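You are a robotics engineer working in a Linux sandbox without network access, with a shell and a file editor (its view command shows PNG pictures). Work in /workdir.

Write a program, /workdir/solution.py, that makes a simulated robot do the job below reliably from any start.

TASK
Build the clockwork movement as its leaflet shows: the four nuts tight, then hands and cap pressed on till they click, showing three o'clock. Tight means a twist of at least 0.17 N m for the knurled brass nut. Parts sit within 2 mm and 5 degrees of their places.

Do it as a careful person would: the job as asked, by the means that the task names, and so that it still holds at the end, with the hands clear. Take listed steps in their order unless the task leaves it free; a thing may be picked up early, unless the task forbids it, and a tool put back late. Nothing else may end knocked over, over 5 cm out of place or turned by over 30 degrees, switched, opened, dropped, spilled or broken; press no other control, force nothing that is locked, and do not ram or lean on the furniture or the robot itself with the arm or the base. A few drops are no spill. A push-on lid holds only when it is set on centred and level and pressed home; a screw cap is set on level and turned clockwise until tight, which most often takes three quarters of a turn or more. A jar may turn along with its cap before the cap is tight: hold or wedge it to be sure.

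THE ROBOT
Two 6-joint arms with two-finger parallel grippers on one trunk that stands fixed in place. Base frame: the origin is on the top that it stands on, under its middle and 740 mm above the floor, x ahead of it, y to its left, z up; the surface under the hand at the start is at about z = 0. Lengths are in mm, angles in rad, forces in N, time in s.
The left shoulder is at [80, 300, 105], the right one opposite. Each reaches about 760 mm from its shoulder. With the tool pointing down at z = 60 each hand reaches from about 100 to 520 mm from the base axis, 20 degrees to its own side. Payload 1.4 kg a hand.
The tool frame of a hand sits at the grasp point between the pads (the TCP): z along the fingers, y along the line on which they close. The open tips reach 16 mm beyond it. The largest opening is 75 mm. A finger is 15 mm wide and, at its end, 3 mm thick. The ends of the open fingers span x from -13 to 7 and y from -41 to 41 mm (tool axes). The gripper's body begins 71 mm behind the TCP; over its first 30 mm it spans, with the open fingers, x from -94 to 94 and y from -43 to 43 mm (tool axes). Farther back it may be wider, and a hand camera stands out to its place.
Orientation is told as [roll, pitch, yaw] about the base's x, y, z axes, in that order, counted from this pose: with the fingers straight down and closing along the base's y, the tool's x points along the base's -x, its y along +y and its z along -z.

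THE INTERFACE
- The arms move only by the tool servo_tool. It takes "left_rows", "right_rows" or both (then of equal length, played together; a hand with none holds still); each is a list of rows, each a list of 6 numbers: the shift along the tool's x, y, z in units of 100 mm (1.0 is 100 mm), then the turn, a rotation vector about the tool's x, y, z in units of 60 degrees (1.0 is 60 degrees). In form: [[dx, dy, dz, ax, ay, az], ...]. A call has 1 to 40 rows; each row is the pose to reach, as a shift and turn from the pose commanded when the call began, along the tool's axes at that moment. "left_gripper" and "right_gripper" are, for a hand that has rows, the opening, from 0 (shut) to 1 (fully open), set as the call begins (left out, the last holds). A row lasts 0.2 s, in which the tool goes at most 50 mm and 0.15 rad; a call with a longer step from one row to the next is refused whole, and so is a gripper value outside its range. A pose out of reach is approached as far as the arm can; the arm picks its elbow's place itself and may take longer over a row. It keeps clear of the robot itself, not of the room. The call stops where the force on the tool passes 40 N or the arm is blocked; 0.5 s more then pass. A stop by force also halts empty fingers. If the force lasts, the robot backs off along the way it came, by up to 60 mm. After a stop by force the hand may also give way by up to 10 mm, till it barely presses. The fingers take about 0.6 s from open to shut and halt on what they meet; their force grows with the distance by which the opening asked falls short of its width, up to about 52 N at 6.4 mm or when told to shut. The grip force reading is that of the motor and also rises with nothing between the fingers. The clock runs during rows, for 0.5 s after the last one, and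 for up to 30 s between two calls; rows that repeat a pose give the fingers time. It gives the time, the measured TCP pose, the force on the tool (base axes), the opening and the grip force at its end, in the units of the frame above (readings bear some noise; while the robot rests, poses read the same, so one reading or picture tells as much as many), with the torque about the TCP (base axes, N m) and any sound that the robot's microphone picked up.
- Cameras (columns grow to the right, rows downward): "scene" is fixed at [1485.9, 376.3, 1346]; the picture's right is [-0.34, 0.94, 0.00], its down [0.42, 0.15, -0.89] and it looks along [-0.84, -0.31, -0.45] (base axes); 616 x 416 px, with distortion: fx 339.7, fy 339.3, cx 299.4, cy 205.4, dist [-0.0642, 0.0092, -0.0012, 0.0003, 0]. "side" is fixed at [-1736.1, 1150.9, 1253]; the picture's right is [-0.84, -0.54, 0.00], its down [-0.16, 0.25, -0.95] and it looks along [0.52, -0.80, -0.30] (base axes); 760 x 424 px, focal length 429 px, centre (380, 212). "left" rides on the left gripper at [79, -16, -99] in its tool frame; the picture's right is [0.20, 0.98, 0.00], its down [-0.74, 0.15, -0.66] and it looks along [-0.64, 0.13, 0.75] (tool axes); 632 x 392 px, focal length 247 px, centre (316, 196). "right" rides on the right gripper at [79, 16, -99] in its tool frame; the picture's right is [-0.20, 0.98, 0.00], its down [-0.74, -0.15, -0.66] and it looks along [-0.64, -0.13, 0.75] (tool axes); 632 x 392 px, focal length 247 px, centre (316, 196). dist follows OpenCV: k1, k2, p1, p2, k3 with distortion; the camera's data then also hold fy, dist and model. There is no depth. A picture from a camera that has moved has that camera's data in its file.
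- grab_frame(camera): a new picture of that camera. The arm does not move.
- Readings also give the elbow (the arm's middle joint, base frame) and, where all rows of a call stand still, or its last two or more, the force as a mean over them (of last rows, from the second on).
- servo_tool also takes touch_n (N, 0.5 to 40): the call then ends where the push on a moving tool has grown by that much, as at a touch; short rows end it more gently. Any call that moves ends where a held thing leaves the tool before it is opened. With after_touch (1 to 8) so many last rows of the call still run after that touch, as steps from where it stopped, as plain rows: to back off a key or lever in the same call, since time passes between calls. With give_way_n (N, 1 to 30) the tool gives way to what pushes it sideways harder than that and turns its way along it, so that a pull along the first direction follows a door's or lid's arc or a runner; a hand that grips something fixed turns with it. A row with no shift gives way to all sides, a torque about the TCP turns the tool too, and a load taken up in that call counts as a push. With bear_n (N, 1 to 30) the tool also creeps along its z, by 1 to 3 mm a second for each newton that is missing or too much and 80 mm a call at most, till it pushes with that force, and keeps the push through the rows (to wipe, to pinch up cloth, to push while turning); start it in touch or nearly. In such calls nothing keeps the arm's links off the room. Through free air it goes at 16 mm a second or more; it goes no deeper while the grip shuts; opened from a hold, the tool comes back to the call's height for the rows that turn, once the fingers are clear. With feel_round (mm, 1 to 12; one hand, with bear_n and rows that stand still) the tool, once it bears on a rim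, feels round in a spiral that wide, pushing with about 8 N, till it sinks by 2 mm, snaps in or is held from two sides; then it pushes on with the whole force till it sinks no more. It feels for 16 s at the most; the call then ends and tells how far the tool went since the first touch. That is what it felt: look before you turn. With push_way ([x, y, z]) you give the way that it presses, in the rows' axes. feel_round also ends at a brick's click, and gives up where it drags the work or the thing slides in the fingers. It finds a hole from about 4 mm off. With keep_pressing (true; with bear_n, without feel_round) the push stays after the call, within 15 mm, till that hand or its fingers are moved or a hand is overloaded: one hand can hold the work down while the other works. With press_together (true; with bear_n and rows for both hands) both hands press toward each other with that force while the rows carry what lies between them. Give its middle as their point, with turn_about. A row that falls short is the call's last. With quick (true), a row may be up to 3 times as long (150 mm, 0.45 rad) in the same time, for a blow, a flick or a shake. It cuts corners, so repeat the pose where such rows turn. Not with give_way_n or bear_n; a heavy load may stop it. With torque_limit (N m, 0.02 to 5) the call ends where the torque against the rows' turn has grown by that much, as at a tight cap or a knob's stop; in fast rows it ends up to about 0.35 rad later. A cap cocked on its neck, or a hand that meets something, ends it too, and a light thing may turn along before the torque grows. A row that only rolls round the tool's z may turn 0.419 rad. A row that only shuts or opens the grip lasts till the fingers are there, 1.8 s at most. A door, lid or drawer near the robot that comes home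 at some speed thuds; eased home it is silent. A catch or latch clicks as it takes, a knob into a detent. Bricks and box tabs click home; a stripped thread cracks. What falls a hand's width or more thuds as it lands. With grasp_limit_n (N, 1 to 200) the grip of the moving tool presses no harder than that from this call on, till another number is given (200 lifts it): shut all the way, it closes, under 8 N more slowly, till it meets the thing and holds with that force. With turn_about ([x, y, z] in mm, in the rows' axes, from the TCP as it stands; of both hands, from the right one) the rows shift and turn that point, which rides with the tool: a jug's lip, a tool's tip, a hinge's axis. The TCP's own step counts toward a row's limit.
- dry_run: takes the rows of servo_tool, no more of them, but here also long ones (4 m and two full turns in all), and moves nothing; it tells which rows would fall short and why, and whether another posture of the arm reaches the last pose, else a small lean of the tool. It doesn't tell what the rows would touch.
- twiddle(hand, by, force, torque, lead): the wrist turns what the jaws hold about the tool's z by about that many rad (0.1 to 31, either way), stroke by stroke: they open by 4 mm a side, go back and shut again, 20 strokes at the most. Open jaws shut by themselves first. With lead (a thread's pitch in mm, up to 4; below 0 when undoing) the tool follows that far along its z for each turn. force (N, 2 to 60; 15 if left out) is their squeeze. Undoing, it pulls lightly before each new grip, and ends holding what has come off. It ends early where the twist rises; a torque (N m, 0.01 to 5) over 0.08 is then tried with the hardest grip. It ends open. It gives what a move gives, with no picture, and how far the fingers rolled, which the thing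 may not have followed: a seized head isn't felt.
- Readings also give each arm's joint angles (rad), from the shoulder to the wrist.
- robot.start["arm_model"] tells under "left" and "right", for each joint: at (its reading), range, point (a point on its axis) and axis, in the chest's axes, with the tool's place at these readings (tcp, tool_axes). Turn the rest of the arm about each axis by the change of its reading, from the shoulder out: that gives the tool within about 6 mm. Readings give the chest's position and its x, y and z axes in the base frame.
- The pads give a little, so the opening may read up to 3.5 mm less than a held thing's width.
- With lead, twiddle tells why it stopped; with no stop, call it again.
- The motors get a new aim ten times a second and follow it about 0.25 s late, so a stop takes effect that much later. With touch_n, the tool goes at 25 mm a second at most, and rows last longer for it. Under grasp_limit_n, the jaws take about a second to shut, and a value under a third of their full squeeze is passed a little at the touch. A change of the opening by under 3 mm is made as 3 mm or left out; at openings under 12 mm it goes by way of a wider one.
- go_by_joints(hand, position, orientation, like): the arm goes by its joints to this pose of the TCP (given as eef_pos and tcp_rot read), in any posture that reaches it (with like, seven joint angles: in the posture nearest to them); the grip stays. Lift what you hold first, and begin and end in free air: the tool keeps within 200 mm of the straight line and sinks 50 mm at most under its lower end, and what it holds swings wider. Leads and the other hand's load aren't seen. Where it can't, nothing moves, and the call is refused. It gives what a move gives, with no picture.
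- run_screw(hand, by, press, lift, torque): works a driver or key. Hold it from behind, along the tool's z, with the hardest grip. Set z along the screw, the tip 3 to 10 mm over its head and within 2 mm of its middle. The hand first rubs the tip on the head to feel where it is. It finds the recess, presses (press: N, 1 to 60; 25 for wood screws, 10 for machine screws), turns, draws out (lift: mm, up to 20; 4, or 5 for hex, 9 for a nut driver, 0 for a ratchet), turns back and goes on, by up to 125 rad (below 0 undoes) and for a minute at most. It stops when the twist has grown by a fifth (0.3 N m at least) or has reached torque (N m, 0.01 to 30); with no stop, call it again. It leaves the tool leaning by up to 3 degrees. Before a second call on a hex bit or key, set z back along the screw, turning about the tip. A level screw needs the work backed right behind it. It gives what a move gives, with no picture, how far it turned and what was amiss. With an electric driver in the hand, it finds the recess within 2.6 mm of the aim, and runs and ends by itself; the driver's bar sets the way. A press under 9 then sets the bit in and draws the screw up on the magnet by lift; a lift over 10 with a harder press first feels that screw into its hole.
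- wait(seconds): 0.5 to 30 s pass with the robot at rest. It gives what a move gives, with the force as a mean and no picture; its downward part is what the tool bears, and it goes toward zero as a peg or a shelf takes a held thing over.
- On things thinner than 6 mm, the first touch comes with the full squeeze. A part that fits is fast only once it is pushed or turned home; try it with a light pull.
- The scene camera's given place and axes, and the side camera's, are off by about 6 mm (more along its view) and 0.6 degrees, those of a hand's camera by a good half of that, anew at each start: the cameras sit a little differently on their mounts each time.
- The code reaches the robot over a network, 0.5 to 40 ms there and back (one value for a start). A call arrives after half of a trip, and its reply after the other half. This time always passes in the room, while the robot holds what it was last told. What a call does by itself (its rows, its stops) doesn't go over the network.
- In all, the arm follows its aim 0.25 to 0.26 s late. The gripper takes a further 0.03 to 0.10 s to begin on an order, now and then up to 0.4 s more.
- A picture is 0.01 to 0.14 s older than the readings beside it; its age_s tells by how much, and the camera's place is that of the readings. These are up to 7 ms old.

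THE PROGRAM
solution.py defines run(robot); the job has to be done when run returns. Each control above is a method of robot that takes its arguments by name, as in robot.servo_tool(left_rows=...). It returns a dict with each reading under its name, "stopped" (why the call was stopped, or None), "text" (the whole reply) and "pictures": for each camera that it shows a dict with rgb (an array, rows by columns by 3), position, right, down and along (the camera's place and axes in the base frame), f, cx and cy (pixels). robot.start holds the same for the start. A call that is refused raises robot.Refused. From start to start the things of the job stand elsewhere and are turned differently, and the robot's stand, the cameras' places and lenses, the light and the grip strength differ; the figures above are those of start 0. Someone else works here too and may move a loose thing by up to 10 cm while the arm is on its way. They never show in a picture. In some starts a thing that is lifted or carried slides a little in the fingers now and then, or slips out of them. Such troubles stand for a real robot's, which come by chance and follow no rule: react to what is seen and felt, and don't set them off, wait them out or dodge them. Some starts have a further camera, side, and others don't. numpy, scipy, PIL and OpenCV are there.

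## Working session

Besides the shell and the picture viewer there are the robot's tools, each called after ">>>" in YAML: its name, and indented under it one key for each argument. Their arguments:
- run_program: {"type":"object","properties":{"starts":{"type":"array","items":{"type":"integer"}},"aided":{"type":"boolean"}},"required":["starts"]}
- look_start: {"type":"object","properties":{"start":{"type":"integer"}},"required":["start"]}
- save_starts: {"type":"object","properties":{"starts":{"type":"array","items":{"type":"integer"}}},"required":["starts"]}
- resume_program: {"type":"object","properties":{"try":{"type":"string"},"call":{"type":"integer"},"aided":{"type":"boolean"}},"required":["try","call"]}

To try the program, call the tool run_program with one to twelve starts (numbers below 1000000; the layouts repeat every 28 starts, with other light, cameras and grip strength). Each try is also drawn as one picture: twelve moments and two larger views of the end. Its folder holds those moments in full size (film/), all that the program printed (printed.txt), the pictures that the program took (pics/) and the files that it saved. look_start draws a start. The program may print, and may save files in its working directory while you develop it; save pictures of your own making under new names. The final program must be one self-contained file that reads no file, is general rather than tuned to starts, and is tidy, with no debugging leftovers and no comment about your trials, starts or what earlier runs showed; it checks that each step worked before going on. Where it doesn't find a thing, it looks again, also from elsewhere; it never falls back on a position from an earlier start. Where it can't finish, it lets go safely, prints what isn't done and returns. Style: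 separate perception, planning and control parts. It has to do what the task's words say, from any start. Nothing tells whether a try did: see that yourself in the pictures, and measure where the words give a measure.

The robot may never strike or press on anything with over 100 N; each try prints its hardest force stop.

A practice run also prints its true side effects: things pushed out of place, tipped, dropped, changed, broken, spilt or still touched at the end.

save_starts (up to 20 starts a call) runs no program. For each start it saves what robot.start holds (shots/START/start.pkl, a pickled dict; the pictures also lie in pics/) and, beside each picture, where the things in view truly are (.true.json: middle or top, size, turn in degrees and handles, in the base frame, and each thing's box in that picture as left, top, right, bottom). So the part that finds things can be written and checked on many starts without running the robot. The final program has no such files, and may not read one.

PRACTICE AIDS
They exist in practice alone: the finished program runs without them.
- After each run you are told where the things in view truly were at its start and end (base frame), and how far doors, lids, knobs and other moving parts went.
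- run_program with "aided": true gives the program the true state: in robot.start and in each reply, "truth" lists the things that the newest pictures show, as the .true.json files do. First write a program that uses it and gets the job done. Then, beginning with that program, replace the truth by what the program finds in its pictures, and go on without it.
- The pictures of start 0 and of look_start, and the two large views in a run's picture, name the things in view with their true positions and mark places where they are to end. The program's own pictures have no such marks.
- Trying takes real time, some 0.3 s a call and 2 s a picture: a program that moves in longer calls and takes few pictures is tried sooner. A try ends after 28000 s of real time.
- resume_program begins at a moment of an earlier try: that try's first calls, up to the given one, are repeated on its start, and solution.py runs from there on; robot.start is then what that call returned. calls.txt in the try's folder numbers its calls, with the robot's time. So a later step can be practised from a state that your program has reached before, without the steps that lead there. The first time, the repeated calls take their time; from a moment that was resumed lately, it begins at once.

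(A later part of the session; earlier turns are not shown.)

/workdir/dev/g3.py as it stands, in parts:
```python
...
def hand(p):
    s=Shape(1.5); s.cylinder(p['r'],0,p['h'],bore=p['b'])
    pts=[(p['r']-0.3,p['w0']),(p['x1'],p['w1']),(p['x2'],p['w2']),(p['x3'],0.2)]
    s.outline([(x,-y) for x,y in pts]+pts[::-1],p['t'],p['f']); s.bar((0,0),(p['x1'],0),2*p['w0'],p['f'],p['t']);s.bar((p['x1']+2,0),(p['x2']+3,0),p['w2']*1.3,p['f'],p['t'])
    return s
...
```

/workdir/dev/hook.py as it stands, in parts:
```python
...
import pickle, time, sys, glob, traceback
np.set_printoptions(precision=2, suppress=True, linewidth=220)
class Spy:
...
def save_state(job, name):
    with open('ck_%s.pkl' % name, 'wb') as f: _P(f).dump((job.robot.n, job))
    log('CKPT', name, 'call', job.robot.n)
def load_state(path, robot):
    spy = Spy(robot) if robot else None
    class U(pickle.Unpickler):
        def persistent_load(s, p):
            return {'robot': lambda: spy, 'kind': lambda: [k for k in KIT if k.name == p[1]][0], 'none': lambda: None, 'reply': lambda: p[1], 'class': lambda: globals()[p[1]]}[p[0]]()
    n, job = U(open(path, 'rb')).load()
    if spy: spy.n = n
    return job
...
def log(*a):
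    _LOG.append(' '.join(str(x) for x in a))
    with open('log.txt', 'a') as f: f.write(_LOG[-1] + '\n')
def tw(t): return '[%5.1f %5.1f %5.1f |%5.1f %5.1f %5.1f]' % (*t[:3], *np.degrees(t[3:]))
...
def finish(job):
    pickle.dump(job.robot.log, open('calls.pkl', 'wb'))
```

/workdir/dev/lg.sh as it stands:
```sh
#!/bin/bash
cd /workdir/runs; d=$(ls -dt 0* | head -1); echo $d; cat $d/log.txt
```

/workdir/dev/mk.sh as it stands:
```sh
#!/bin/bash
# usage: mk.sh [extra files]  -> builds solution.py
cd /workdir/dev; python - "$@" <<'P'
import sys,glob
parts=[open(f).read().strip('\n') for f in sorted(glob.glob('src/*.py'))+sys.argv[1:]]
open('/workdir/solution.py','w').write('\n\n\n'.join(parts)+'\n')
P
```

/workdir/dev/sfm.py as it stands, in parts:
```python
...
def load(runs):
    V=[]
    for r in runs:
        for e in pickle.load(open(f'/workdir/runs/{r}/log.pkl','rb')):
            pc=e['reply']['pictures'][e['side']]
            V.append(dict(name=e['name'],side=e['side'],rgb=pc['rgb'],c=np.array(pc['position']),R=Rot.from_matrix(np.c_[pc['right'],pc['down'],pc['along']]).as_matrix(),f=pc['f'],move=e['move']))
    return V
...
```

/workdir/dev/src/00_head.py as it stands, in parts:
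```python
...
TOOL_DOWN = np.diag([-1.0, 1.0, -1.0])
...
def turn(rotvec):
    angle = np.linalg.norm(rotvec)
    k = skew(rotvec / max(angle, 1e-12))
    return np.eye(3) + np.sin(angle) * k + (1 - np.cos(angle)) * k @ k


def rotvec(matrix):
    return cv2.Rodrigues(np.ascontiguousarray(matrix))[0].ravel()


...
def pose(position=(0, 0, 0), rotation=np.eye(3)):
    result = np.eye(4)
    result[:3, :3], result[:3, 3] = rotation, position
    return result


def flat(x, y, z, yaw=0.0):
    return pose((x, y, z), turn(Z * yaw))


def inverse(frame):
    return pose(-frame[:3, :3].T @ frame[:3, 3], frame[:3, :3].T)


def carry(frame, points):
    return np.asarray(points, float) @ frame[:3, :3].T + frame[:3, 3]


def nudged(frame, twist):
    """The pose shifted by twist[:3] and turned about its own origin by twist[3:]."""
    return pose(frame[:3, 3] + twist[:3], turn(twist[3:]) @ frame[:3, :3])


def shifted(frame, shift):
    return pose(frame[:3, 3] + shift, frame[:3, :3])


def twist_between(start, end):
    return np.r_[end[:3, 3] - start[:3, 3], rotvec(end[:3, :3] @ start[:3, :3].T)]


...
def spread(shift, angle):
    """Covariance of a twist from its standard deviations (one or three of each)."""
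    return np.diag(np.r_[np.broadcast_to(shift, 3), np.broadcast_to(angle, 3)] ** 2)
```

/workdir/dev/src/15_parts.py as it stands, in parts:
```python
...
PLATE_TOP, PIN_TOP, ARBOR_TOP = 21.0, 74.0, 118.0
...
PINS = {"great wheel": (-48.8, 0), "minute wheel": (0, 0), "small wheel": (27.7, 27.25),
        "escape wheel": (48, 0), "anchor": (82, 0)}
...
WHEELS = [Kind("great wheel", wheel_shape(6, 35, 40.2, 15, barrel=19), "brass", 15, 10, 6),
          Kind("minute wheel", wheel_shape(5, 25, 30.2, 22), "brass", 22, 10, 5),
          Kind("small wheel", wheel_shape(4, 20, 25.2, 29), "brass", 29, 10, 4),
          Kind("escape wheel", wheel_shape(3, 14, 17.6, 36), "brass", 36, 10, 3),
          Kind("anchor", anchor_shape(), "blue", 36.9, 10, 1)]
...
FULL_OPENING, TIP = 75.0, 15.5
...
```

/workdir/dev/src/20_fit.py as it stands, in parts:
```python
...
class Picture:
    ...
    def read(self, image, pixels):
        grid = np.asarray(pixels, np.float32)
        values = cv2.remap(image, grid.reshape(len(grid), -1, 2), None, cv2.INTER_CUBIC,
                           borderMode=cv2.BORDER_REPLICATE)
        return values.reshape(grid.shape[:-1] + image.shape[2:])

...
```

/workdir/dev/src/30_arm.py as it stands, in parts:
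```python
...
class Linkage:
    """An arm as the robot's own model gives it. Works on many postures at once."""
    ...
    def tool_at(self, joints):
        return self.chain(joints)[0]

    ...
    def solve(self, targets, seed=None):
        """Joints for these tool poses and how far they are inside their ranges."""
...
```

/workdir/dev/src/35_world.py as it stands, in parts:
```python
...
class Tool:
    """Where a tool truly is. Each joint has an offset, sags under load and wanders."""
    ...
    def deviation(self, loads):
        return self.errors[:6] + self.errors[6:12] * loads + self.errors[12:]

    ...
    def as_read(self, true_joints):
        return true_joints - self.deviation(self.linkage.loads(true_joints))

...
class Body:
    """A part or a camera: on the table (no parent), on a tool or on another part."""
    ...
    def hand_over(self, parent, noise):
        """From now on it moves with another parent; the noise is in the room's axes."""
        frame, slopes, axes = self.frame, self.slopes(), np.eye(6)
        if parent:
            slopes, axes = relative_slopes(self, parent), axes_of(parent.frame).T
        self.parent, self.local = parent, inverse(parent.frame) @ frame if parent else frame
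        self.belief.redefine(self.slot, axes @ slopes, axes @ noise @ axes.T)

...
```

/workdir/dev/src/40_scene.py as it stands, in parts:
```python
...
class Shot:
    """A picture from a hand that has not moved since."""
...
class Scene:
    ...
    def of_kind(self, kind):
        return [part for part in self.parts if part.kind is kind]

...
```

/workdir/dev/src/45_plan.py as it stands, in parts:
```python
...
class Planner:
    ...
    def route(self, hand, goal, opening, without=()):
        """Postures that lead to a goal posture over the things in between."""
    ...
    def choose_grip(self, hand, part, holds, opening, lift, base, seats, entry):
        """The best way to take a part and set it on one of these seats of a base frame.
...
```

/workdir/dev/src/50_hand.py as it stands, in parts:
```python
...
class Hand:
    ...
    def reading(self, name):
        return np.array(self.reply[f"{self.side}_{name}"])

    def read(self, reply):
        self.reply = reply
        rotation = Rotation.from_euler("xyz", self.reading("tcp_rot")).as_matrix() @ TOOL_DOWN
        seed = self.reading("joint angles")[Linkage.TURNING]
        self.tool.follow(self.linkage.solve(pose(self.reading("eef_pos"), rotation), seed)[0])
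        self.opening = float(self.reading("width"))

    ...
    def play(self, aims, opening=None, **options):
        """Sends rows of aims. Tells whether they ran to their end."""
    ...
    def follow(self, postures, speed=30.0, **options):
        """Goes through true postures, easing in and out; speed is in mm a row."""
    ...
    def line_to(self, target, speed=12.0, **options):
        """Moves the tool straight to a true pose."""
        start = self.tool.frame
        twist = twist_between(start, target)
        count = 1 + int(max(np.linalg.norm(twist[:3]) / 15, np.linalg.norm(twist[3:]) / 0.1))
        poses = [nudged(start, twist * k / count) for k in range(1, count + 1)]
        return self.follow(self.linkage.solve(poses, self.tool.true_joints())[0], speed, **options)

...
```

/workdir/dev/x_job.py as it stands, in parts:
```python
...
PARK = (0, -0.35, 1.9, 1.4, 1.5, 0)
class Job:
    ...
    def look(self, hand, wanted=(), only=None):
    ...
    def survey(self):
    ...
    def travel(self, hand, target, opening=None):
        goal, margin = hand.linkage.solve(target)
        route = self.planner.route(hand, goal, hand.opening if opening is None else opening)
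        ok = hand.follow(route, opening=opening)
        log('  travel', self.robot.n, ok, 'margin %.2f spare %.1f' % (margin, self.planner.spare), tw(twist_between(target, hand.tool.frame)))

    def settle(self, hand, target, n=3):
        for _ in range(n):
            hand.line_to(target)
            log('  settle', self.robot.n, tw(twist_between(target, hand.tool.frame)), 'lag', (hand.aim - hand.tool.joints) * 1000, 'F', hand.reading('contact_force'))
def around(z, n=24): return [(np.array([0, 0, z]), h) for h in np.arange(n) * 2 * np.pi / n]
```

View /tmp/a.png

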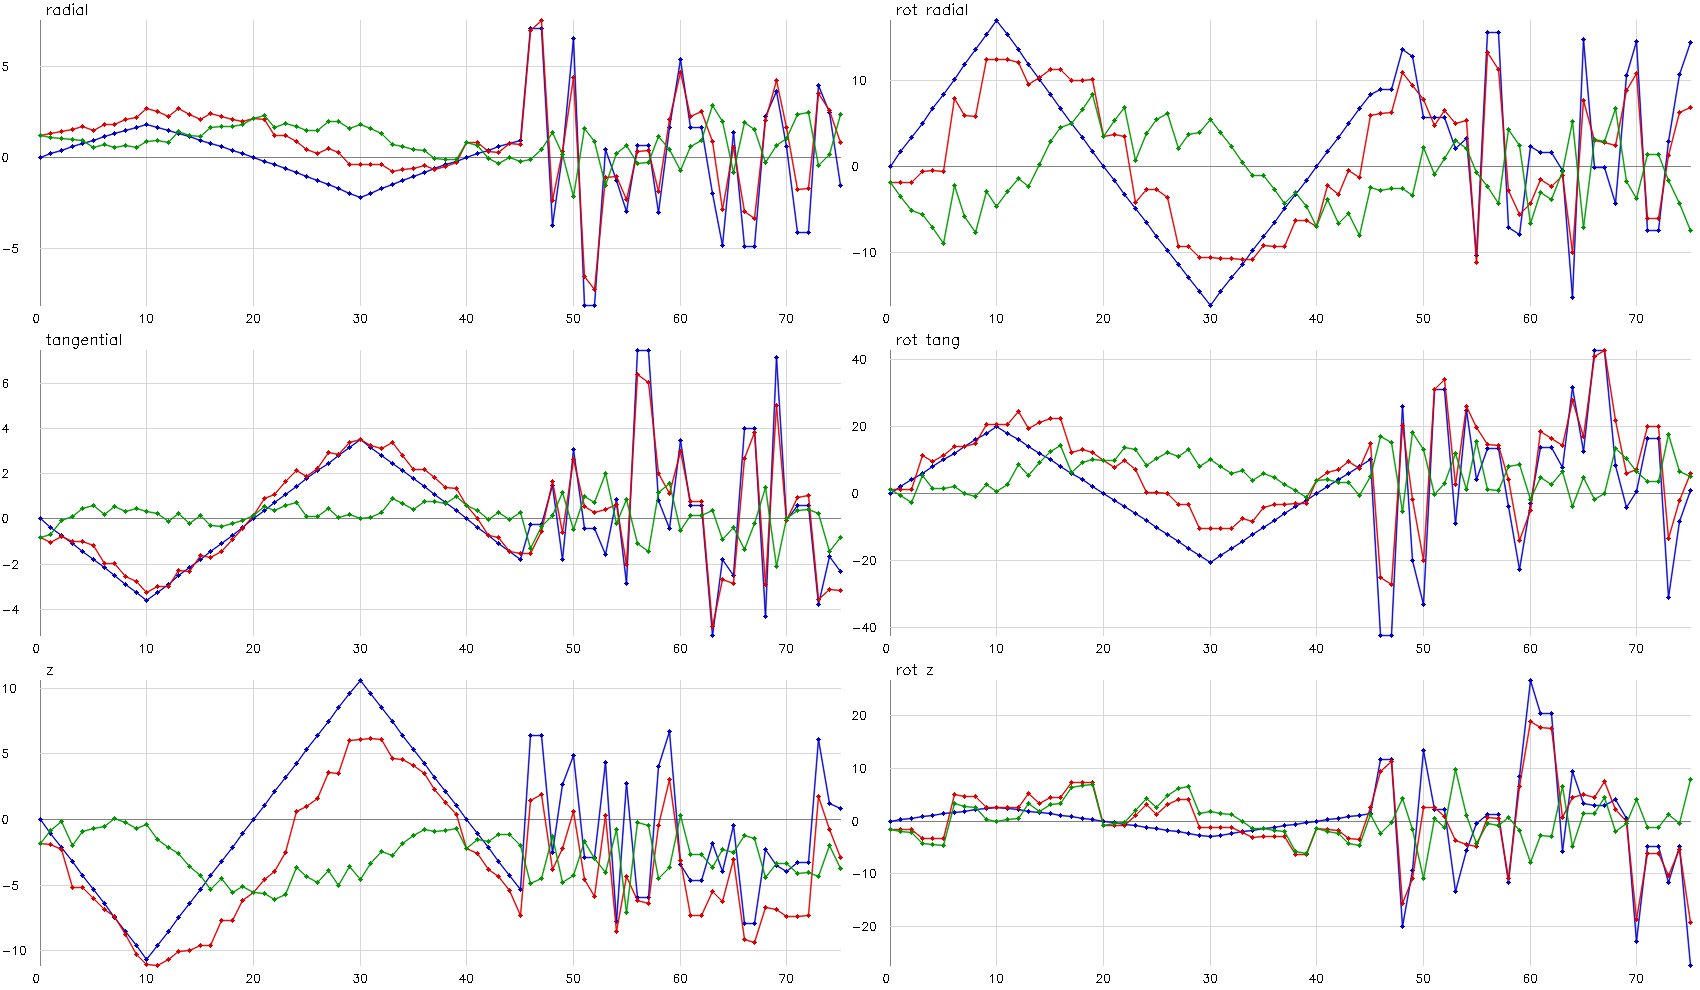

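```bash
cd /workdir/dev; cat > t7.py <<'P'
from use import *
exec(open('hook.py').read()); exec(open('x_job.py').read())
job=load_state('../runs/010_start8/ck_hover.pkl',None); h=job.hands['left']; L=h.linkage
for r in ('010','011'):
  for n,name,kw,r in pickle.load(open('../runs/%s_start8/calls.pkl'%r,'rb')):
    if name!='servo_tool' or 'left_rows' not in kw: continue
    R=Rotation.from_euler('xyz',r['left_tcp_rot']).as_matrix()@TOOL_DOWN; q=np.array(r['left_joint angles'])[Linkage.TURNING]
    print(n,r['left_eef_pos'],r['left_tcp_rot'],q,(twist_between(L.tool_at(q),pose(r['left_eef_pos'],R))*[1,1,1,1e3,1e3,1e3]).round(1))
P
python t7.py | sed -n '5,45p' | cut -c1-190; sed -i 's/precision=2/precision=3/' use.py
```

```text
8 [393.4, 262.9, 189.5] [-0.564, -0.084, 0.85] [-0.16 -0.04  1.72  1.02  1.2   0.75] [-0.2  0.  -0.6 -0.7  1.5 -0.9]
10 [248.8, 289.5, 177.4] [-0.072, -0.245, 0.012] [-0.01 -0.35  1.89  1.36  1.5   0.01] [-0.2  0.1  0.2 -0.8 -0.9 -0.4]
21 [236.2, 297.5, 95.9] [-0.012, -0.117, 0.328] [-0.04 -0.31  2.19  1.15  1.59  0.29] [ 0.1  0.   0.   0.7 -0.   1.1]
23 [235.6, 299.4, 86.2] [-0.009, -0.129, 0.339] [-0.04 -0.33  2.24  1.1   1.6   0.29] [ 0.4  0.4  0.2 -0.  -0.5  1.6]
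24 [235.6, 299.5, 85.4] [-0.005, -0.127, 0.33] [-0.04 -0.32  2.23  1.1   1.6   0.29] [ 0.1  0.3 -0.1  0.6 -1.6 -0.2]
25 [238.0, 298.8, 87.8] [-0.012, -0.138, 0.33] [-0.04 -0.32  2.23  1.1   1.6   0.29] [ 0.   0.  -0.   0.1 -1.1 -0.7]
26 [237.6, 299.0, 87.2] [-0.011, -0.134, 0.332] [-0.04 -0.32  2.23  1.1   1.6   0.29] [ 0.2  0.2  0.2 -0.1 -1.   1.4]
28 [235.4, 298.5, 63.2] [-0.009, -0.127, 0.328] [-0.04 -0.31  2.32  1.01  1.6   0.29] [-0.1 -0.  -0.2 -0.3  1.3 -1.3]
29 [236.2, 298.2, 61.9] [-0.007, -0.125, 0.326] [-0.03 -0.3   2.32  1.    1.6   0.29] [ 0.4  0.4  0.5  1.3 -2.2 -0.1]
30 [236.6, 298.1, 62.3] [-0.012, -0.127, 0.328] [-0.04 -0.3   2.32  1.    1.59  0.29] [ 0.1  0.2  0.2  0.9  0.4 -1.2]
32 [236.7, 297.5, 62.2] [-0.012, -0.129, 0.328] [-0.04 -0.3   2.32  1.    1.59  0.29] [ 0.2  0.  -0.   1.6 -0.4 -0.2]
33 [238.2, 297.7, 92.5] [-0.012, -0.129, 0.33] [-0.04 -0.32  2.2   1.13  1.59  0.29] [-0.2  0.2 -0.   1.8  0.6 -0.2]
35 [277.6, 94.6, 138.7] [-0.011, -0.117, -0.691] [0.74 0.16 1.58 1.28 1.57 0.05] [-0.  -0.3  0.2 -0.5 -0.8 -0.4]
37 [278.3, 92.2, 132.9] [-0.011, -0.131, -0.686] [0.75 0.16 1.61 1.24 1.57 0.07] [ 0.1 -0.1 -0.2 -0.4  0.4 -1.6]
38 [277.8, 92.1, 132.4] [-0.009, -0.135, -0.689] [0.75 0.15 1.62 1.24 1.57 0.06] [ 0.2  0.3  0.2 -0.9 -0.2  1.3]
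39 [278.3, 92.4, 132.5] [-0.011, -0.134, -0.686] [0.75 0.15 1.61 1.24 1.57 0.06] [-0.3  0.3 -0.1  1.   1.9  0.3]
41 [277.6, 95.5, 132.1] [-0.009, -0.136, -0.684] [0.74 0.14 1.63 1.23 1.57 0.06] [ 0.4  0.   0.3 -0.3 -2.1 -0.4]
42 [278.5, 96.7, 132.1] [-0.011, -0.136, -0.679] [0.74 0.14 1.63 1.23 1.57 0.06] [ 0.2  0.1  0.3 -2.  -0.7  1.3]
43 [278.3, 97.2, 128.5] [-0.009, -0.134, -0.681] [0.74 0.14 1.65 1.22 1.57 0.06] [ 0.1  0.   0.1 -0.7  0.9 -0.7]
44 [280.5, 95.6, 130.0] [-0.005, -0.136, -0.681] [0.74 0.15 1.63 1.23 1.57 0.06] [ 0.3  0.4 -0.3  1.6  1.8  1.4]
45 [278.3, 95.7, 130.9] [-0.005, -0.131, -0.682] [0.74 0.15 1.63 1.23 1.57 0.06] [ 0.1  0.1 -0.   0.4  0.2 -0.5]
46 [279.5, 96.2, 133.1] [-0.007, -0.132, -0.679] [0.74 0.15 1.62 1.24 1.57 0.06] [ 0.2 -0.3  0.2 -0.5  0.9 -0.7]
47 [278.0, 97.0, 128.5] [-0.009, -0.134, -0.679] [0.74 0.14 1.65 1.22 1.57 0.06] [ 0.2 -0.4  0.3 -1.2  0.  -0.7]
48 [278.2, 95.0, 129.5] [-0.009, -0.135, -0.681] [0.74 0.15 1.63 1.23 1.57 0.06] [-0.2  0.3  0.1 -0.9 -0.2  0.3]
49 [279.5, 93.4, 132.6] [-0.011, -0.134, -0.683] [0.74 0.15 1.61 1.24 1.57 0.06] [-0.1  0.2 -0.   1.   1.9 -1.7]
50 [279.8, 93.5, 133.1] [-0.009, -0.138, -0.681] [0.74 0.15 1.61 1.24 1.57 0.06] [-0.4 -0.  -0.1  0.6  1.1 -0.7]
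51 [278.0, 93.0, 118.1] [-0.012, -0.138, -0.682] [0.75 0.15 1.68 1.18 1.57 0.07] [-0.3  0.   0.1  0.8 -0.7 -1.5]
52 [278.1, 94.5, 131.7] [-0.012, -0.134, -0.681] [0.74 0.15 1.62 1.24 1.57 0.06] [-0.  -0.  -0.5  0.3 -0.2 -0.5]
53 [278.2, 94.2, 133.1] [-0.007, -0.132, -0.684] [0.75 0.15 1.62 1.24 1.57 0.07] [ 0.1 -0.3 -0.2 -0.1  0.6 -2.6]
54 [278.2, 94.3, 132.9] [-0.007, -0.132, -0.684] [0.75 0.15 1.62 1.24 1.57 0.07] [-0.3  0.1 -0.4  1.2  2.  -2.6]
55 [278.7, 92.8, 117.4] [-0.009, -0.133, -0.682] [0.75 0.15 1.67 1.18 1.57 0.07] [ 0.1 -0.  -0.1 -0.2  0.4  1.4]
56 [279.5, 92.5, 131.1] [-0.007, -0.138, -0.679] [0.75 0.15 1.62 1.23 1.57 0.07] [ 0.1 -0.  -0.  -0.9 -0.   1.2]
57 [278.0, 93.4, 132.6] [-0.007, -0.131, -0.681] [0.75 0.15 1.61 1.24 1.57 0.07] [-0.2  0.3 -0.1  0.8  1.1  0.4]
58 [277.7, 93.6, 131.9] [-0.007, -0.131, -0.681] [0.75 0.15 1.62 1.24 1.57 0.07] [ 0.1 -0.2  0.7 -2.7 -1.2  0.3]
59 [277.1, 95.7, 128.2] [-0.007, -0.126, -0.682] [0.74 0.15 1.64 1.23 1.57 0.06] [-0.1 -0.1  0.1  0.2 -1.1 -0.4]
60 [275.8, 95.8, 128.4] [-0.007, -0.131, -0.683] [0.75 0.14 1.65 1.22 1.57 0.07] [-0.1  0.1 -0.  -0.1  0.5 -0.6]
61 [276.0, 96.1, 128.3] [-0.007, -0.129, -0.681] [0.75 0.14 1.65 1.22 1.57 0.07] [ 0.  -0.4  0.4 -0.2  0.6 -0.6]
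63 [276.2, 98.0, 128.5] [0.0, -0.122, -0.682] [0.75 0.14 1.64 1.23 1.58 0.07] [ 0.1  0.  -0.1 -1.   0.6 -0.6]
64 [277.6, 96.5, 163.3] [0.002, -0.124, -0.684] [0.75 0.16 1.48 1.37 1.58 0.06] [ 0.6 -0.1  0.3 -1.7 -1.4  1.5]
```

```bash
cd /workdir/dev; python - <<'P'
def sub(f,a,b,n=1):
    s=open(f).read(); assert a in s,(f,a); open(f,'w').write(s.replace(a,b) if n==0 else s.replace(a,b,n))
sub('src/50_hand.py','''        seed = self.reading("joint angles")[Linkage.TURNING]
        self.tool.follow(self.linkage.solve(pose(self.reading("eef_pos"), rotation), seed)[0])
''','''        joints = self.reading("joint angles")[Linkage.TURNING]
        tool, motion = self.linkage.motion(joints)
        excess = twist_between(tool, pose(self.reading("eef_pos"), rotation))
        gain = motion.T @ np.linalg.inv(motion @ motion.T + spread(0.15, 1e-3) / 0.5e-3 ** 2)
        self.tool.follow(joints + gain @ excess)
''')
P
cat > x3.py <<'P'
def run(robot):
    job = load_state('/workdir/runs/010_start8/ck_hover.pkl', robot); hand = job.hands['left']; part = hand.held; g = job.grip
    hand.line_to(shifted(hand.tool.frame, Z * 30)); D = []; a0 = hand.aim.copy()
    def go(tag, aims):
        hand.play(aims); D.append((tag, hand.reply['time_s'], hand.aim - a0, hand.tool.joints - a0))
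    rng = np.random.default_rng(0)
    up = np.array([12, -14, -20, 20, 20, 20]) * 1e-3
    for k in range(60):
        a = a0 + rng.uniform(-4, 4, 6) * 1e-3; m = k // 12
        if m == 0: go('fast', [a + up] * 2 + [a] * 2)
        if m == 1: go('ramp', [a + up] * 2 + list(np.linspace(a + up, a, 5)[1:]) + [a])
        if m == 2: go('big', [a + 2 * up] * 2 + list(np.linspace(a + 2 * up, a, 5)[1:]) + [a])
        if m == 3: go('dither', [a + s * up for s in (1, -0.9, 0.8, -0.7, 0.6, -0.5, 0.4, -0.3, 0.2, -0.1, 0, 0)])
        if m == 4: go('dither2', [a + s * up for s in np.repeat((0.8, -0.6, 0.45, -0.3, 0.2, -0.1, 0), 2)])
    pickle.dump(D, open('D.pkl', 'wb')); finish(job)
P
./mk.sh hook.py x_job.py x3.py
cat > t8.py <<'P'
from use import *
exec(open('hook.py').read()); exec(open('x_job.py').read())
job=load_state('../runs/010_start8/ck_hover.pkl',None); h=job.hands['left']; L=h.linkage
D=pickle.load(open(sorted(glob.glob('../runs/*/D.pkl'))[-1],'rb'))
a0=L.solve(shifted(L.tool_at(h.aim),Z*30),h.aim)[0]; T0,J=L.motion(a0)
ax=np.kron(np.eye(2),turn(Z*np.arctan2(*(T0[:2,3]-L.base)[::-1]))).T
for tag in dict.fromkeys(d[0] for d in D):
    E=np.array([d[3]-d[2] for d in D if d[0]==tag]); C=E@(ax@J).T*[1,1,1,1e3,1e3,1e3]
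    print(tag,'mean',E.mean(0)*1e3,'sd',E.std(0)*1e3,'cart sd',C.std(0))
P
```

```text
(no output)
```

>>> resume_program:
  try: "010_start8"
  call: 40

```text
start 8: the program ran to its end; ended at 207 s after 61 calls; force stops 0; side effects: movement great is still touched; picture: runs/013_start8/film.png
truly, at the start (base frame, mm): clock back plate middle [331.0, 100.0, 59.0], turned -90.0 degrees; great wheel middle [238.0, 297.0, 37.0], turned -87.0 degrees; minute wheel middle [332.0, 350.0, 37.0], turned -87.0 degrees; small wheel middle [337.0, 256.0, 37.0], turned -87.0 degrees; escape wheel middle [418.0, 352.0, 37.0], turned -87.0 degrees; blue steel anchor middle [422.0, 262.0, 37.0], turned -87.0 degrees; clock front plate middle [336.0, -269.0, 21.0], turned -77.0 degrees; clock dial middle [396.0, -93.0, 6.0], turned -82.0 degrees; knurled brass nut middle [109.0, -14.0, 7.0], turned -77.0 degrees; knurled brass nut middle [183.0, -99.0, 7.0], turned -111.0 degrees; knurled brass nut middle [130.0, -138.0, 7.0], turned -72.0 degrees; knurled brass nut middle [179.0, -178.0, 7.0], turned -66.0 degrees; short hour hand middle [225.0, -105.0, 5.0], turned -84.0 degrees; long minute hand middle [238.0, -30.0, 4.0], turned -87.0 degrees; domed brass cap middle [196.0, 49.0, 6.0], turned -92.0 degrees; peg board middle [322.0, 302.0, 15.0], turned -87.0 degrees
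truly, at the end (base frame, mm): clock back plate middle [331.0, 100.0, 59.0], turned -90.0 degrees; great wheel middle [281.0, 101.0, 136.0], turned -150.0 degrees; minute wheel middle [332.0, 350.0, 37.0], turned -87.0 degrees; small wheel middle [337.0, 256.0, 37.0], turned -87.0 degrees; escape wheel middle [418.0, 352.0, 37.0], turned -87.0 degrees; blue steel anchor middle [422.0, 262.0, 37.0], turned -87.0 degrees; clock front plate middle [336.0, -269.0, 21.0], turned -77.0 degrees; clock dial middle [396.0, -93.0, 6.0], turned -82.0 degrees; knurled brass nut middle [109.0, -14.0, 7.0], turned -77.0 degrees; knurled brass nut middle [183.0, -99.0, 7.0], turned -111.0 degrees; knurled brass nut middle [130.0, -138.0, 7.0], turned -72.0 degrees; knurled brass nut middle [179.0, -178.0, 7.0], turned -66.0 degrees; short hour hand middle [225.0, -105.0, 5.0], turned -84.0 degrees; long minute hand middle [238.0, -30.0, 4.0], turned -87.0 degrees; domed brass cap middle [196.0, 49.0, 6.0], turned -92.0 degrees; plate rest middle [336.0, -269.0, 7.0], turned -77.0 degrees
```

```bash
cd /workdir/dev; python t8.py
```

```text
fast mean [ 1.19  1.31  0.74 -1.27  2.93  3.37] sd [2.11 2.03 4.07 2.17 1.9  2.46] cart sd [0.5  0.57 0.89 1.85 2.68 1.55]
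ramp mean [ 1.    2.44 -0.68  0.5   4.34  3.85] sd [2.22 1.95 2.66 1.81 3.34 2.7 ] cart sd [0.38 0.38 0.63 2.96 2.33 1.91]
big mean [1.11 0.35 0.28 0.55 3.11 3.59] sd [2.64 3.41 3.13 2.85 2.3  2.39] cart sd [0.39 0.57 0.59 2.01 3.09 2.06]
dither mean [-0.98  6.51  2.71 -2.83 -1.7   0.06] sd [1.42 2.71 3.02 2.51 1.79 1.9 ] cart sd [0.46 0.21 0.66 1.72 1.95 2.22]
dither2 mean [-0.72  5.25  2.76 -3.21 -1.99  0.15] sd [1.65 1.66 2.81 1.95 1.17 1.88] cart sd [0.38 0.52 0.53 1.15 1.8  1.57]
```

```bash
cd /workdir/dev; cat > src/50_hand.py <<'P'
# =============================================================================
# Control: one arm with its gripper and camera
# =============================================================================

class Hand:
    """Moves a tool to true poses. Its aim is kept as joints, in the readings' terms."""

    # Friction leaves the joints behind their aims by an amount that depends on the way
    # they came, so a precise pose is always entered from above with this run-up.
    RUN_UP = np.array([12, 0, 0, 0, 20, 20]) * 1e-3
    RUN_UP_HEIGHT = 7.0

    def __init__(self, robot, side, belief):
        self.robot, self.side = robot, side
        self.linkage = Linkage(robot.start, side)
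        self.tool = Tool(belief, self.linkage)
        self.read(robot.start)
        self.lead = np.zeros(6)
        self.aim = self.tool.joints.copy()
        self.held = None
        data = robot.start["pictures"][side]
        camera = pose(data["position"], Rotation.from_matrix(
            np.c_[data["right"], data["down"], data["along"]]).as_matrix())
        mount = inverse(self.linkage.tool_at(self.tool.joints)) @ camera
        self.camera = Body(belief, None, mount, spread(3.2, 0.004), self.tool)

    def reading(self, name):
        return np.array(self.reply[f"{self.side}_{name}"])

    def read(self, reply):
        """Takes the joints from both their own readings and the tool's."""
        self.reply = reply
        rotation = Rotation.from_euler("xyz", self.reading("tcp_rot")).as_matrix() @ TOOL_DOWN
        joints = self.reading("joint angles")[Linkage.TURNING]
        tool, motion = self.linkage.motion(joints)
        excess = twist_between(tool, pose(self.reading("eef_pos"), rotation))
        gain = motion.T @ np.linalg.inv(motion @ motion.T + spread(0.15, 1e-3) / 0.5e-3 ** 2)
        self.tool.follow(joints + gain @ excess)
        self.opening = float(self.reading("width"))

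    def shoot(self):
        return Shot(self, self.robot.grab_frame(camera=self.side)["pictures"][self.side])

    @property
    def posture(self):
        """The true joints that the arm is aimed at."""
        return self.aim - self.lead + self.tool.deviation(self.tool.loads)

    @property
    def goal(self):
        return self.linkage.tool_at(self.posture)

    def aim_for(self, posture):
        return self.tool.as_read(posture) + self.lead

    def play(self, aims, opening=None, **options):
        """Sends rows of aims. Tells whether they ran to their end."""
        if opening is not None:
            options[f"{self.side}_gripper"] = float(np.clip(opening / FULL_OPENING, 0, 1))
        for first in range(0, len(aims), 40):
            path = np.array([self.aim, *aims[first:first + 40]])
            tools = self.linkage.tool_at(path)
            rows = [np.r_[step[:3, 3] / 100, rotvec(step[:3, :3]) * 3 / np.pi].tolist()
                    for step in inverse(tools[0]) @ tools[1:]]
            self.read(self.robot.servo_tool(**{f"{self.side}_rows": rows}, **options))
            if self.reply["stopped"] or any("out of reach" in key for key in self.reply):
                self.aim = self.aim_after_stop(path)
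                return False
            self.aim = path[-1]
        return True

    def aim_after_stop(self, path):
        """After a touch the aim lies on its path, abreast of the tool; else at the tool."""
        if "row's line" not in str(self.reply["stopped"]):
            return self.tool.joints.copy()
        aims = np.concatenate([np.linspace(a, b, 30) for a, b in zip(path, path[1:])])
        offsets = self.linkage.tool_at(aims)[:, :3, 3] - self.reading("eef_pos")
        return aims[np.linalg.norm(offsets, axis=1).argmin()]

    def follow(self, postures, speed=30.0, **options):
        """Goes through true postures, easing in and out; speed is in mm a row."""
        corners = np.array([self.posture, *postures])
        fine = np.concatenate([np.linspace(a, b, 12, endpoint=False)
                               for a, b in zip(corners, corners[1:])] + [corners[-1:]])
        tools = self.linkage.tool_at(fine)
        shifts = np.linalg.norm(np.diff(tools[:, :3, 3], axis=0), axis=1)
        turns = np.linalg.norm(np.diff(tools[:, :3, :3], axis=0), axis=(1, 2)) / np.sqrt(2)
        way = np.r_[0, np.cumsum(np.maximum(shifts / speed, turns / min(0.11, speed / 150)))]
        count = int(np.ceil(1.2 * way[-1])) + 1
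        share = np.arange(1, count + 1) / count
        marks = (share - 0.2 * np.sin(2 * np.pi * share) / (2 * np.pi)) * way[-1]
        steps = np.transpose([np.interp(marks, way, joint) for joint in fine.T])
        return self.play([self.aim_for(step) for step in [*steps, steps[-1]]], **options)

    def line_to(self, target, speed=12.0, **options):
        """Moves the tool straight to a true pose."""
        start = self.goal
        twist = twist_between(start, target)
        count = 1 + int(max(np.linalg.norm(twist[:3]) / 15, np.linalg.norm(twist[3:]) / 0.1))
        poses = [nudged(start, twist * k / count) for k in range(1, count + 1)]
        return self.follow(self.linkage.solve(poses, self.posture)[0], speed, **options)

    def rise(self, height, speed=12.0, **options):
        return self.line_to(shifted(self.goal, Z * height), speed, **options)

    def miss(self, target, probe):
        """How far a point of the tool is from where a target pose would bring it."""
        return carry(self.tool.frame, probe) - carry(target, probe)

    def settle(self, target, probe=(0, 0, TIP), tolerance=0.6):
        """Brings a point of the tool precisely to its place in a target pose."""
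        posture, above = self.linkage.solve([target, shifted(target, Z * self.RUN_UP_HEIGHT)],
                                            self.posture)[0]
        run_up = above - posture + self.RUN_UP
        for gain in (0.9, 0.6, 0.5, 0.5, 0.5, 0.0):
            aim = self.aim_for(posture)
            way = np.linspace(self.aim, aim + run_up, 2 + int(np.abs(aim - self.aim).max() / 0.04))
            if not self.play([*way[1:], *(aim + run_up * share for share in (1, 0.66, 0.33, 0, 0))]):
                return False
            miss = self.miss(target, probe)
            self.misses.append(miss)
            if np.linalg.norm(miss[:2]) < tolerance and abs(miss[2]) < 2 * tolerance:
                return True
            self.lead += gain * (self.aim - self.tool.joints - self.lead)
        return False
    misses = []

    def grip(self, opening, rows=3, **options):
        return self.play([self.aim] * rows, opening, **options)
P
python - <<'P'
s=open('x_job.py').read()
a=s.index('    def settle'); b=s.index('def around')
s=s[:a]+'''    def settle(self, hand, target, probe=(0, 0, TIP), **kw):
        hand.misses = []; ok = hand.settle(target, probe, **kw)
        log('  settle', self.robot.n, ok, *[m.round(1) for m in hand.misses], 'lead', (hand.lead * 1000).round())

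    def fetch(self, hand, part, g, opening, above, lift):
        self.travel(hand, shifted(part.frame @ g.tool, Z * above), opening)
        self.look(hand)
        self.settle(hand, shifted(part.frame @ g.tool, Z * (above - 8)), tolerance=1.0)
        hand.rise(8 - above, 6, touch_n=5)
        log('  at grip', tw(twist_between(part.frame @ g.tool, hand.tool.frame)), hand.reply['stopped'])
        before = hand.tool.frame
        hand.grip(0); log('  grip w', hand.opening, 'moved', tw(twist_between(before, hand.tool.frame)))
        part.hand_over(hand.tool, spread(1.0, (0.02, 0.02, 0.06))); hand.held = part
        hand.rise(lift, 6); log('  lifted F', hand.reading('contact_force'), 'w', hand.opening)
        before = part.frame; self.look(hand); log('  held change', tw(twist_between(before, part.frame)), 'in tool', tw(twist_between(inverse(g.tool), part.local)))

    def rep(self, tag, hand, part, g):
        e = twist_between(self.plate.frame @ g.seat, part.frame)
        log(' ', tag, self.robot.n, 't %.1f' % hand.reply['time_s'], tw(e), 'F', hand.reading('contact_force'), 'w', hand.opening, str(hand.reply['stopped'])[:17], [(k, v) for k, v in hand.reply.items() if k not in KEYS and k[:4] not in ('left', 'righ')])
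        return e

    def thread(self, hand, g, entry):
        part = hand.held
        seat = lambda z: shifted(self.plate.frame @ g.seat, Z * z) @ inverse(part.local)
        self.travel(hand, seat(entry + 11))
        for attempt in range(4):
            self.look(hand); self.settle(hand, seat(entry + 3), part.local[:3, 3])
            hand.rise(-14, 3, touch_n=3)
            if self.rep('entry', hand, part, g)[2] < entry - 4: return True
            hand.rise(12)
        raise RuntimeError('no entry')

    def release(self, hand, opening, lift):
        part = hand.held; before = hand.tool.frame
        part.hand_over(self.plate, spread(0.7, (0.01, 0.01, 0.04))); hand.held = None
        hand.grip(opening); log('  released, moved', tw(twist_between(before, hand.tool.frame)))
        hand.rise(lift); self.look(hand)

    def wheel(self, k):
        log(k.name); hand = self.hands['left']; part = self.scene.of_kind(k)[0]; entry = (ARBOR_TOP if k is WHEELS[1] else PIN_TOP) - PLATE_TOP
        seats = [flat(*PINS[k.name], PLATE_TOP, a * 2 * np.pi / k.symmetry) for a in range(k.symmetry)]
        g = self.grip = self.planner.choose_grip(hand, part, around(max(36, k.face + 4.5)), 26, 32, self.plate.frame, seats, entry + 11); log(g.note)
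        self.fetch(hand, part, g, 28, 32, 32)
        self.thread(hand, g, entry)
        hand.rise(-(entry - 11) - 10, 5, touch_n=5)
        e = self.rep('seat', hand, part, g)
        if e[2] > 3: raise RuntimeError('jam')
        self.release(hand, 26, entry - 15); self.rep('end', hand, part, g)
KEYS = ['stopped', 'text', 'time_s', 'chest position', 'chest axes', 'head pan, tilt', 'taken', 'pictures', 'arm_model', 'truth']
'''+s[b:]
open('x_job.py','w').write(s)
P
cat > x1.py <<'P'
def run(robot):
    job = Job(Spy(robot)); job.survey(); save_state(job, 'survey')
    try:
        for k in WHEELS:
            job.wheel(k); save_state(job, k.name.split()[0])
        job.hands['left'].follow(job.planner.route(job.hands['left'], np.array(PARK), 26)); save_state(job, 'wheels')
    finally: finish(job)
P
./mk.sh hook.py x_job.py x1.py
```

```text
(no output)
```

>>> run_program:
  starts: [8]

```text
start 8: the program crashed; ended at 237 s after 137 calls; force stops 0; side effects: movement anchor is still touched; picture: runs/014_start8/film.png
truly, at the start (base frame, mm): clock back plate middle [331.0, 100.0, 59.0], turned -90.0 degrees; great wheel middle [238.0, 297.0, 37.0], turned -87.0 degrees; minute wheel middle [332.0, 350.0, 37.0], turned -87.0 degrees; small wheel middle [337.0, 256.0, 37.0], turned -87.0 degrees; escape wheel middle [418.0, 352.0, 37.0], turned -87.0 degrees; blue steel anchor middle [422.0, 262.0, 37.0], turned -87.0 degrees; clock front plate middle [336.0, -269.0, 21.0], turned -77.0 degrees; clock dial middle [396.0, -93.0, 6.0], turned -82.0 degrees; knurled brass nut middle [109.0, -14.0, 7.0], turned -77.0 degrees; knurled brass nut middle [183.0, -99.0, 7.0], turned -111.0 degrees; knurled brass nut middle [130.0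, -138.0, 7.0], turned -72.0 degrees; knurled brass nut middle [179.0, -178.0, 7.0], turned -66.0 degrees; short hour hand middle [225.0, -105.0, 5.0], turned -84.0 degrees; long minute hand middle [238.0, -30.0, 4.0], turned -87.0 degrees; domed brass cap middle [196.0, 49.0, 6.0], turned -92.0 degrees; peg board middle [322.0, 302.0, 15.0], turned -87.0 degrees
truly, at the end (base frame, mm): clock back plate middle [331.0, 100.0, 59.0], turned -90.0 degrees; great wheel middle [282.0, 100.0, 50.0], turned -150.0 degrees; minute wheel middle [331.0, 100.0, 50.0], turned -162.0 degrees; small wheel middle [359.0, 128.0, 50.0], turned -77.0 degrees; escape wheel middle [379.0, 101.0, 50.0], turned -91.0 degrees; blue steel anchor middle [401.0, 101.0, 114.0], turned -89.0 degrees; clock front plate middle [336.0, -269.0, 21.0], turned -77.0 degrees; clock dial middle [396.0, -93.0, 6.0], turned -82.0 degrees; knurled brass nut middle [109.0, -14.0, 7.0], turned -77.0 degrees; knurled brass nut middle [183.0, -99.0, 7.0], turned -111.0 degrees; knurled brass nut middle [130.0, -138.0, 7.0], turned -72.0 degrees; knurled brass nut middle [179.0, -178.0, 7.0], turned -66.0 degrees; short hour hand middle [225.0, -105.0, 5.0], turned -84.0 degrees; long minute hand middle [238.0, -30.0, 4.0], turned -87.0 degrees; domed brass cap middle [196.0, 49.0, 6.0], turned -92.0 degrees; clockwork leaflet middle [574.0, 95.0, 133.0], turned -90.0 degrees
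Traceback (most recent call last):
  File "solution.py", line 1521, in run
    job.wheel(k); save_state(job, k.name.split()[0])
    ~~~~~~~~~^^^
  File "solution.py", line 1508, in wheel
    self.thread(hand, g, entry)
    ~~~~~~~~~~~^^^^^^^^^^^^^^^^
  File "solution.py", line 1495, in thread
    raise RuntimeError('no entry')
RuntimeError: no entry
```

```bash
/workdir/dev/lg.sh | grep -v look
```

```text
014_start8
CKPT survey call 20
great wheel
{'gaps': array([49.2,  9.5]), 'tilt': np.float64(0.08), 'bound': np.float64(7.4)}
  travel 21 True margin 0.35 spare 2.0 [  0.7  -1.4   2.2 | -0.2   0.1  -0.4]
  settle 23 True [-0.3 -0.7  1.3] lead [0. 0. 0. 0. 0. 0.]
  at grip [ -0.0   0.1   1.5 |  0.2  -0.1   0.1] None
  grip w 11.8 moved [  0.0  -0.5  -0.7 | -0.0  -0.0  -0.0]
  lifted F [-0.4 -0.1 -1.5] w 11.8
  held change [ -0.1  -0.1  -0.1 |  0.2   0.1  -4.9] in tool [  0.9   0.1   1.1 |  0.3   0.2   5.0]
  travel 28 True margin 0.22 spare 0.5 [  0.3  -0.0   0.0 |  0.2   0.3   0.3]
  settle 34 True [-0.5 -0.4 -2.3] [0.2 0.6 0.8] [-0.2  0.9 -0.1] [-0.1  1.2 -1.3] [ 0.3  0.3 -0.1] lead [-4. -8.  0. -2. -9. -6.]
  entry 35 t 70.9 [  0.6   0.4  42.7 | -0.1  -0.1  -0.2] F [ 1.  -0.2 -1.3] w 11.8 None []
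  seat 36 t 74.0 [  0.0   0.7   1.6 | -0.2  -0.1  -0.2] F [ 0.1 -0.1 -0.6] w 11.8 stopped in row 13 [('stopped in row 13 (left hand)', "the force on the tool changed by as much as was asked; the commanded pose now lies on the row's line, as far along as the tool got")]
  released, moved [ -0.3  -0.4   0.0 | -0.0  -0.0  -0.1]
  end 39 t 77.0 [  0.0   0.4   1.1 | -0.2  -0.1  -0.6] F [ 0.4 -0.4 -1.2] w 25.5 None []
CKPT great call 39
minute wheel
{'gaps': array([45.5,  9.5]), 'tilt': np.float64(0.32), 'bound': np.float64(5.2)}
  travel 40 True margin 0.64 spare 2.0 [  0.2  -1.1   3.1 | -0.8  -0.6  -0.6]
  settle 43 True [ 0.8 -1.   4. ] [-0.4 -0.1 -1.7] lead [-5.  3.  4. -4. -5. -8.]
  at grip [ -0.8  -0.1   0.0 | -0.2   0.1   0.1] None
  grip w 11.5 moved [  0.1   0.2  -0.4 |  0.1  -0.0  -0.3]
  lifted F [ 0.1 -0.7 -0.6] w 11.5
  held change [ -0.0   0.0  -0.2 | -0.2   0.3  -4.7] in tool [ -0.4   0.2   0.1 |  1.3   0.3   4.4]
  travel 48 True margin 0.30 spare 1.8 [  1.9   0.7  -5.7 |  0.7   0.9   0.1]
  settle 54 True [ 0.6  1.4 -4.8] [-1.2  0.2  0.1] [-0.3  0.7  1.6] [ 0.2  0.6 -0.9] [ 0.  -0.1  1. ] lead [-1. -7.  2. -7. -5. -4.]
  entry 55 t 105.0 [  0.4  -0.2  92.6 | -0.0  -0.1  -0.1] F [-1.3 -1.4 -1.6] w 11.5 stopped in row 5  [('stopped in row 5 (left hand)', "the force on the tool changed by as much as was asked; the commanded pose now lies on the row's line, as far along as the tool got")]
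  seat 56 t 110.8 [ -0.7  -0.1   0.8 | -0.0  -0.1  -0.2] F [ 0.  -0.1 -0.6] w 11.5 stopped in row 26 [('stopped in row 26 (left hand)', "the force on the tool changed by as much as was asked; the commanded pose now lies on the row's line, as far along as the tool got")]
  released, moved [  0.0   0.0   0.0 | -0.0   0.0   0.0]
  end 59 t 114.9 [  0.1  -0.1   0.8 | -0.1  -0.0  -0.6] F [0.1 0.  0.3] w 25.5 None []
CKPT minute call 59
small wheel
{'gaps': array([50. , 10.3]), 'tilt': np.float64(0.08), 'bound': np.float64(6.9)}
  travel 60 True margin 0.41 spare 2.0 [ -1.2  -1.0   3.4 | -0.1  -0.4  -0.7]
  settle 64 True [-1.   0.2  2.8] [0.5 0.7 2.1] [-0.1 -0.2  0.2] lead [ -3.   2.   7. -16. -11.  -5.]
  at grip [ -0.9   0.4   0.4 | -0.0  -0.1  -0.0] None
  grip w 11.8 moved [  0.3  -0.3  -0.3 |  0.0  -0.1  -0.0]
  lifted F [-0.2  0.4 -1.3] w 11.8
  held change [  0.3   0.5  -0.6 | -0.4   1.0   3.4] in tool [  0.3  -0.3   0.6 |  0.1   1.4  -3.3]
  travel 69 True margin 0.18 spare 2.0 [ -0.1  -0.9  -2.6 | -0.3   0.8   0.1]
  settle 73 True [-1.3 -0.5 -3.8] [ 0.9  0.6 -0.5] [-0.2  0.1 -0.8] lead [ -6.  -6.   4. -14. -15. -13.]
  entry 74 t 139.1 [ -0.2   0.2  47.9 | -0.0   0.2  -0.2] F [-0.5 -0.8 -0.9] w 11.8 stopped in row 4  [('stopped in row 4 (left hand)', "the force on the tool changed by as much as was asked; the commanded pose now lies on the row's line, as far along as the tool got")]
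  seat 75 t 142.7 [ -0.1   0.3   0.9 | -0.2  -0.4  -0.2] F [ 0.2 -0.6  0. ] w 11.8 None []
  released, moved [  0.2   0.4  -0.9 | -0.2   0.3   0.1]
  end 78 t 145.9 [  0.3  -0.1   1.1 | -0.2  -0.2   0.7] F [ 0.3  0.2 -0.5] w 25.9 None []
CKPT small call 78
escape wheel
{'gaps': array([40. ,  9.1]), 'tilt': np.float64(0.08), 'bound': np.float64(6.1)}
  travel 79 True margin 0.31 spare 2.0 [ -0.2   2.4   8.0 |  0.1  -0.9   0.0]
  settle 83 True [0.1 1.8 7.6] [-1.1  0.6 -0.7] [-0.4 -0.7  0.6] lead [ -1.   7.  13. -25. -16.  -6.]
  at grip [  0.1  -0.1   0.4 |  0.0  -0.0   0.2] None
  grip w 11.5 moved [ -0.0  -0.4  -1.0 | -0.2  -0.1  -0.3]
  lifted F [ 0.   0.2 -0.9] w 11.5
  held change [  0.1  -0.4  -0.1 |  0.1   0.0   0.7] in tool [  0.6   0.2  -0.3 | -0.2   0.3  -0.8]
  travel 88 True margin 0.11 spare 2.0 [  0.8  -0.2  -2.9 | -0.4   0.7   0.0]
  settle 95 False [-0.3 -1.8 -4.7] [-0.9 -0.2 -1.9] [ 0.6 -0.5  0.5] [ 0.7 -0.7  0.6] [ 0.6 -0.1  0.3] [-0.8  0.6 -1.2] lead [ -3. -11.  20. -24.  -9.  -6.]
  entry 96 t 176.9 [ -0.7  -0.2  48.0 |  0.3   0.2   0.3] F [-0.8  0.7 -0.2] w 11.5 stopped in row 5  [('stopped in row 5 (left hand)', "the force on the tool changed by as much as was asked; the commanded pose now lies on the row's line, as far along as the tool got")]
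  seat 97 t 180.2 [ -0.3   0.7   1.5 | -0.2  -0.0   0.2] F [ 0.6 -0.2  0.8] w 11.5 stopped in row 14 [('stopped in row 14 (left hand)', "the force on the tool changed by as much as was asked; the commanded pose now lies on the row's line, as far along as the tool got")]
  released, moved [ -0.2  -0.2  -0.1 |  0.0   0.0  -0.1]
  end 100 t 183.2 [  0.3   0.2   1.6 | -0.3  -0.7  -1.5] F [-0.7  0.9 -0.6] w 26.3 None []
CKPT escape call 100
anchor
{'gaps': array([50. ,  9.3]), 'tilt': np.float64(0.16), 'bound': np.float64(6.7)}
  travel 101 True margin 0.41 spare 2.0 [ -2.0   0.6  -1.4 |  0.1  -0.1   0.0]
  settle 106 True [-2.4  0.4  0.1] [ 0.8 -0.4  3.2] [-0.9  0.9 -0.6] [0.2 0.3 0.9] lead [ -5.   5.   6. -17. -15.  -8.]
  at grip [ -0.4   1.7   1.5 | -0.2  -0.1   0.0] None
  grip w 11.5 moved [  0.0  -0.9  -1.0 | -0.0  -0.1  -0.0]
  lifted F [ 0.1 -0.2 -1.5] w 11.5
  held change [  0.1   0.3  -0.3 | -0.2   0.5   2.9] in tool [ -0.2  -0.2   1.0 | -0.3   0.6  -2.8]
  travel 111 True margin 0.16 spare 2.0 [  0.1   0.6  -3.3 | -0.4   0.6  -0.3]
  settle 115 True [-0.1 -0.2 -4.4] [ 0.1 -0.6 -2.6] [ 0.4 -0.1  0.2] lead [ -5. -11.   8. -16. -14.  -9.]
  entry 116 t 209.3 [ -0.2   0.1  51.2 |  0.3   0.2   0.1] F [0.3 0.8 0.2] w 11.5 stopped in row 3  [('stopped in row 3 (left hand)', "the force on the tool changed by as much as was asked; the commanded pose now lies on the row's line, as far along as the tool got")]
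  settle 123 True [-1.  -0.4  2.7] [-0.4  0.5  0.5] [ 0.  -0.4  1.6] [ 0.8  0.6 -0.1] [0.5 0.2 0.8] lead [ -5. -16.  30. -36. -12.  -9.]
  entry 124 t 220.4 [ -0.1   0.3  53.4 |  0.0   0.1  -0.0] F [ 2.1 -0.8  0.6] w 11.5 stopped in row 2  [('stopped in row 2 (left hand)', "the force on the tool changed by as much as was asked; the commanded pose now lies on the row's line, as far along as the tool got")]
  settle 129 True [ 1.1 -0.1 -0.7] [-0.4  0.8 -0.7] [-0.1  0.4  0.1] lead [ -4. -16.  25. -30. -12.  -8.]
  entry 130 t 228.3 [ -0.8   0.6  54.4 | -0.0   0.2   0.1] F [-0.8 -0.2 -1.9] w 11.5 stopped in row 2  [('stopped in row 2 (left hand)', "the force on the tool changed by as much as was asked; the commanded pose now lies on the row's line, as far along as the tool got")]
  settle 135 True [-1.   0.1 -1. ] [-0.1 -0.7 -0.8] [-0.2  0.4  0.1] lead [ -4. -11.  12. -20.  -9.  -7.]
  entry 136 t 236.1 [  0.0   0.2  55.4 |  0.1   0.1   0.0] F [1.8 0.1 1.4] w 11.5 stopped in row 2  [('stopped in row 2 (left hand)', "the force on the tool changed by as much as was asked; the commanded pose now lies on the row's line, as far along as the tool got")]
```

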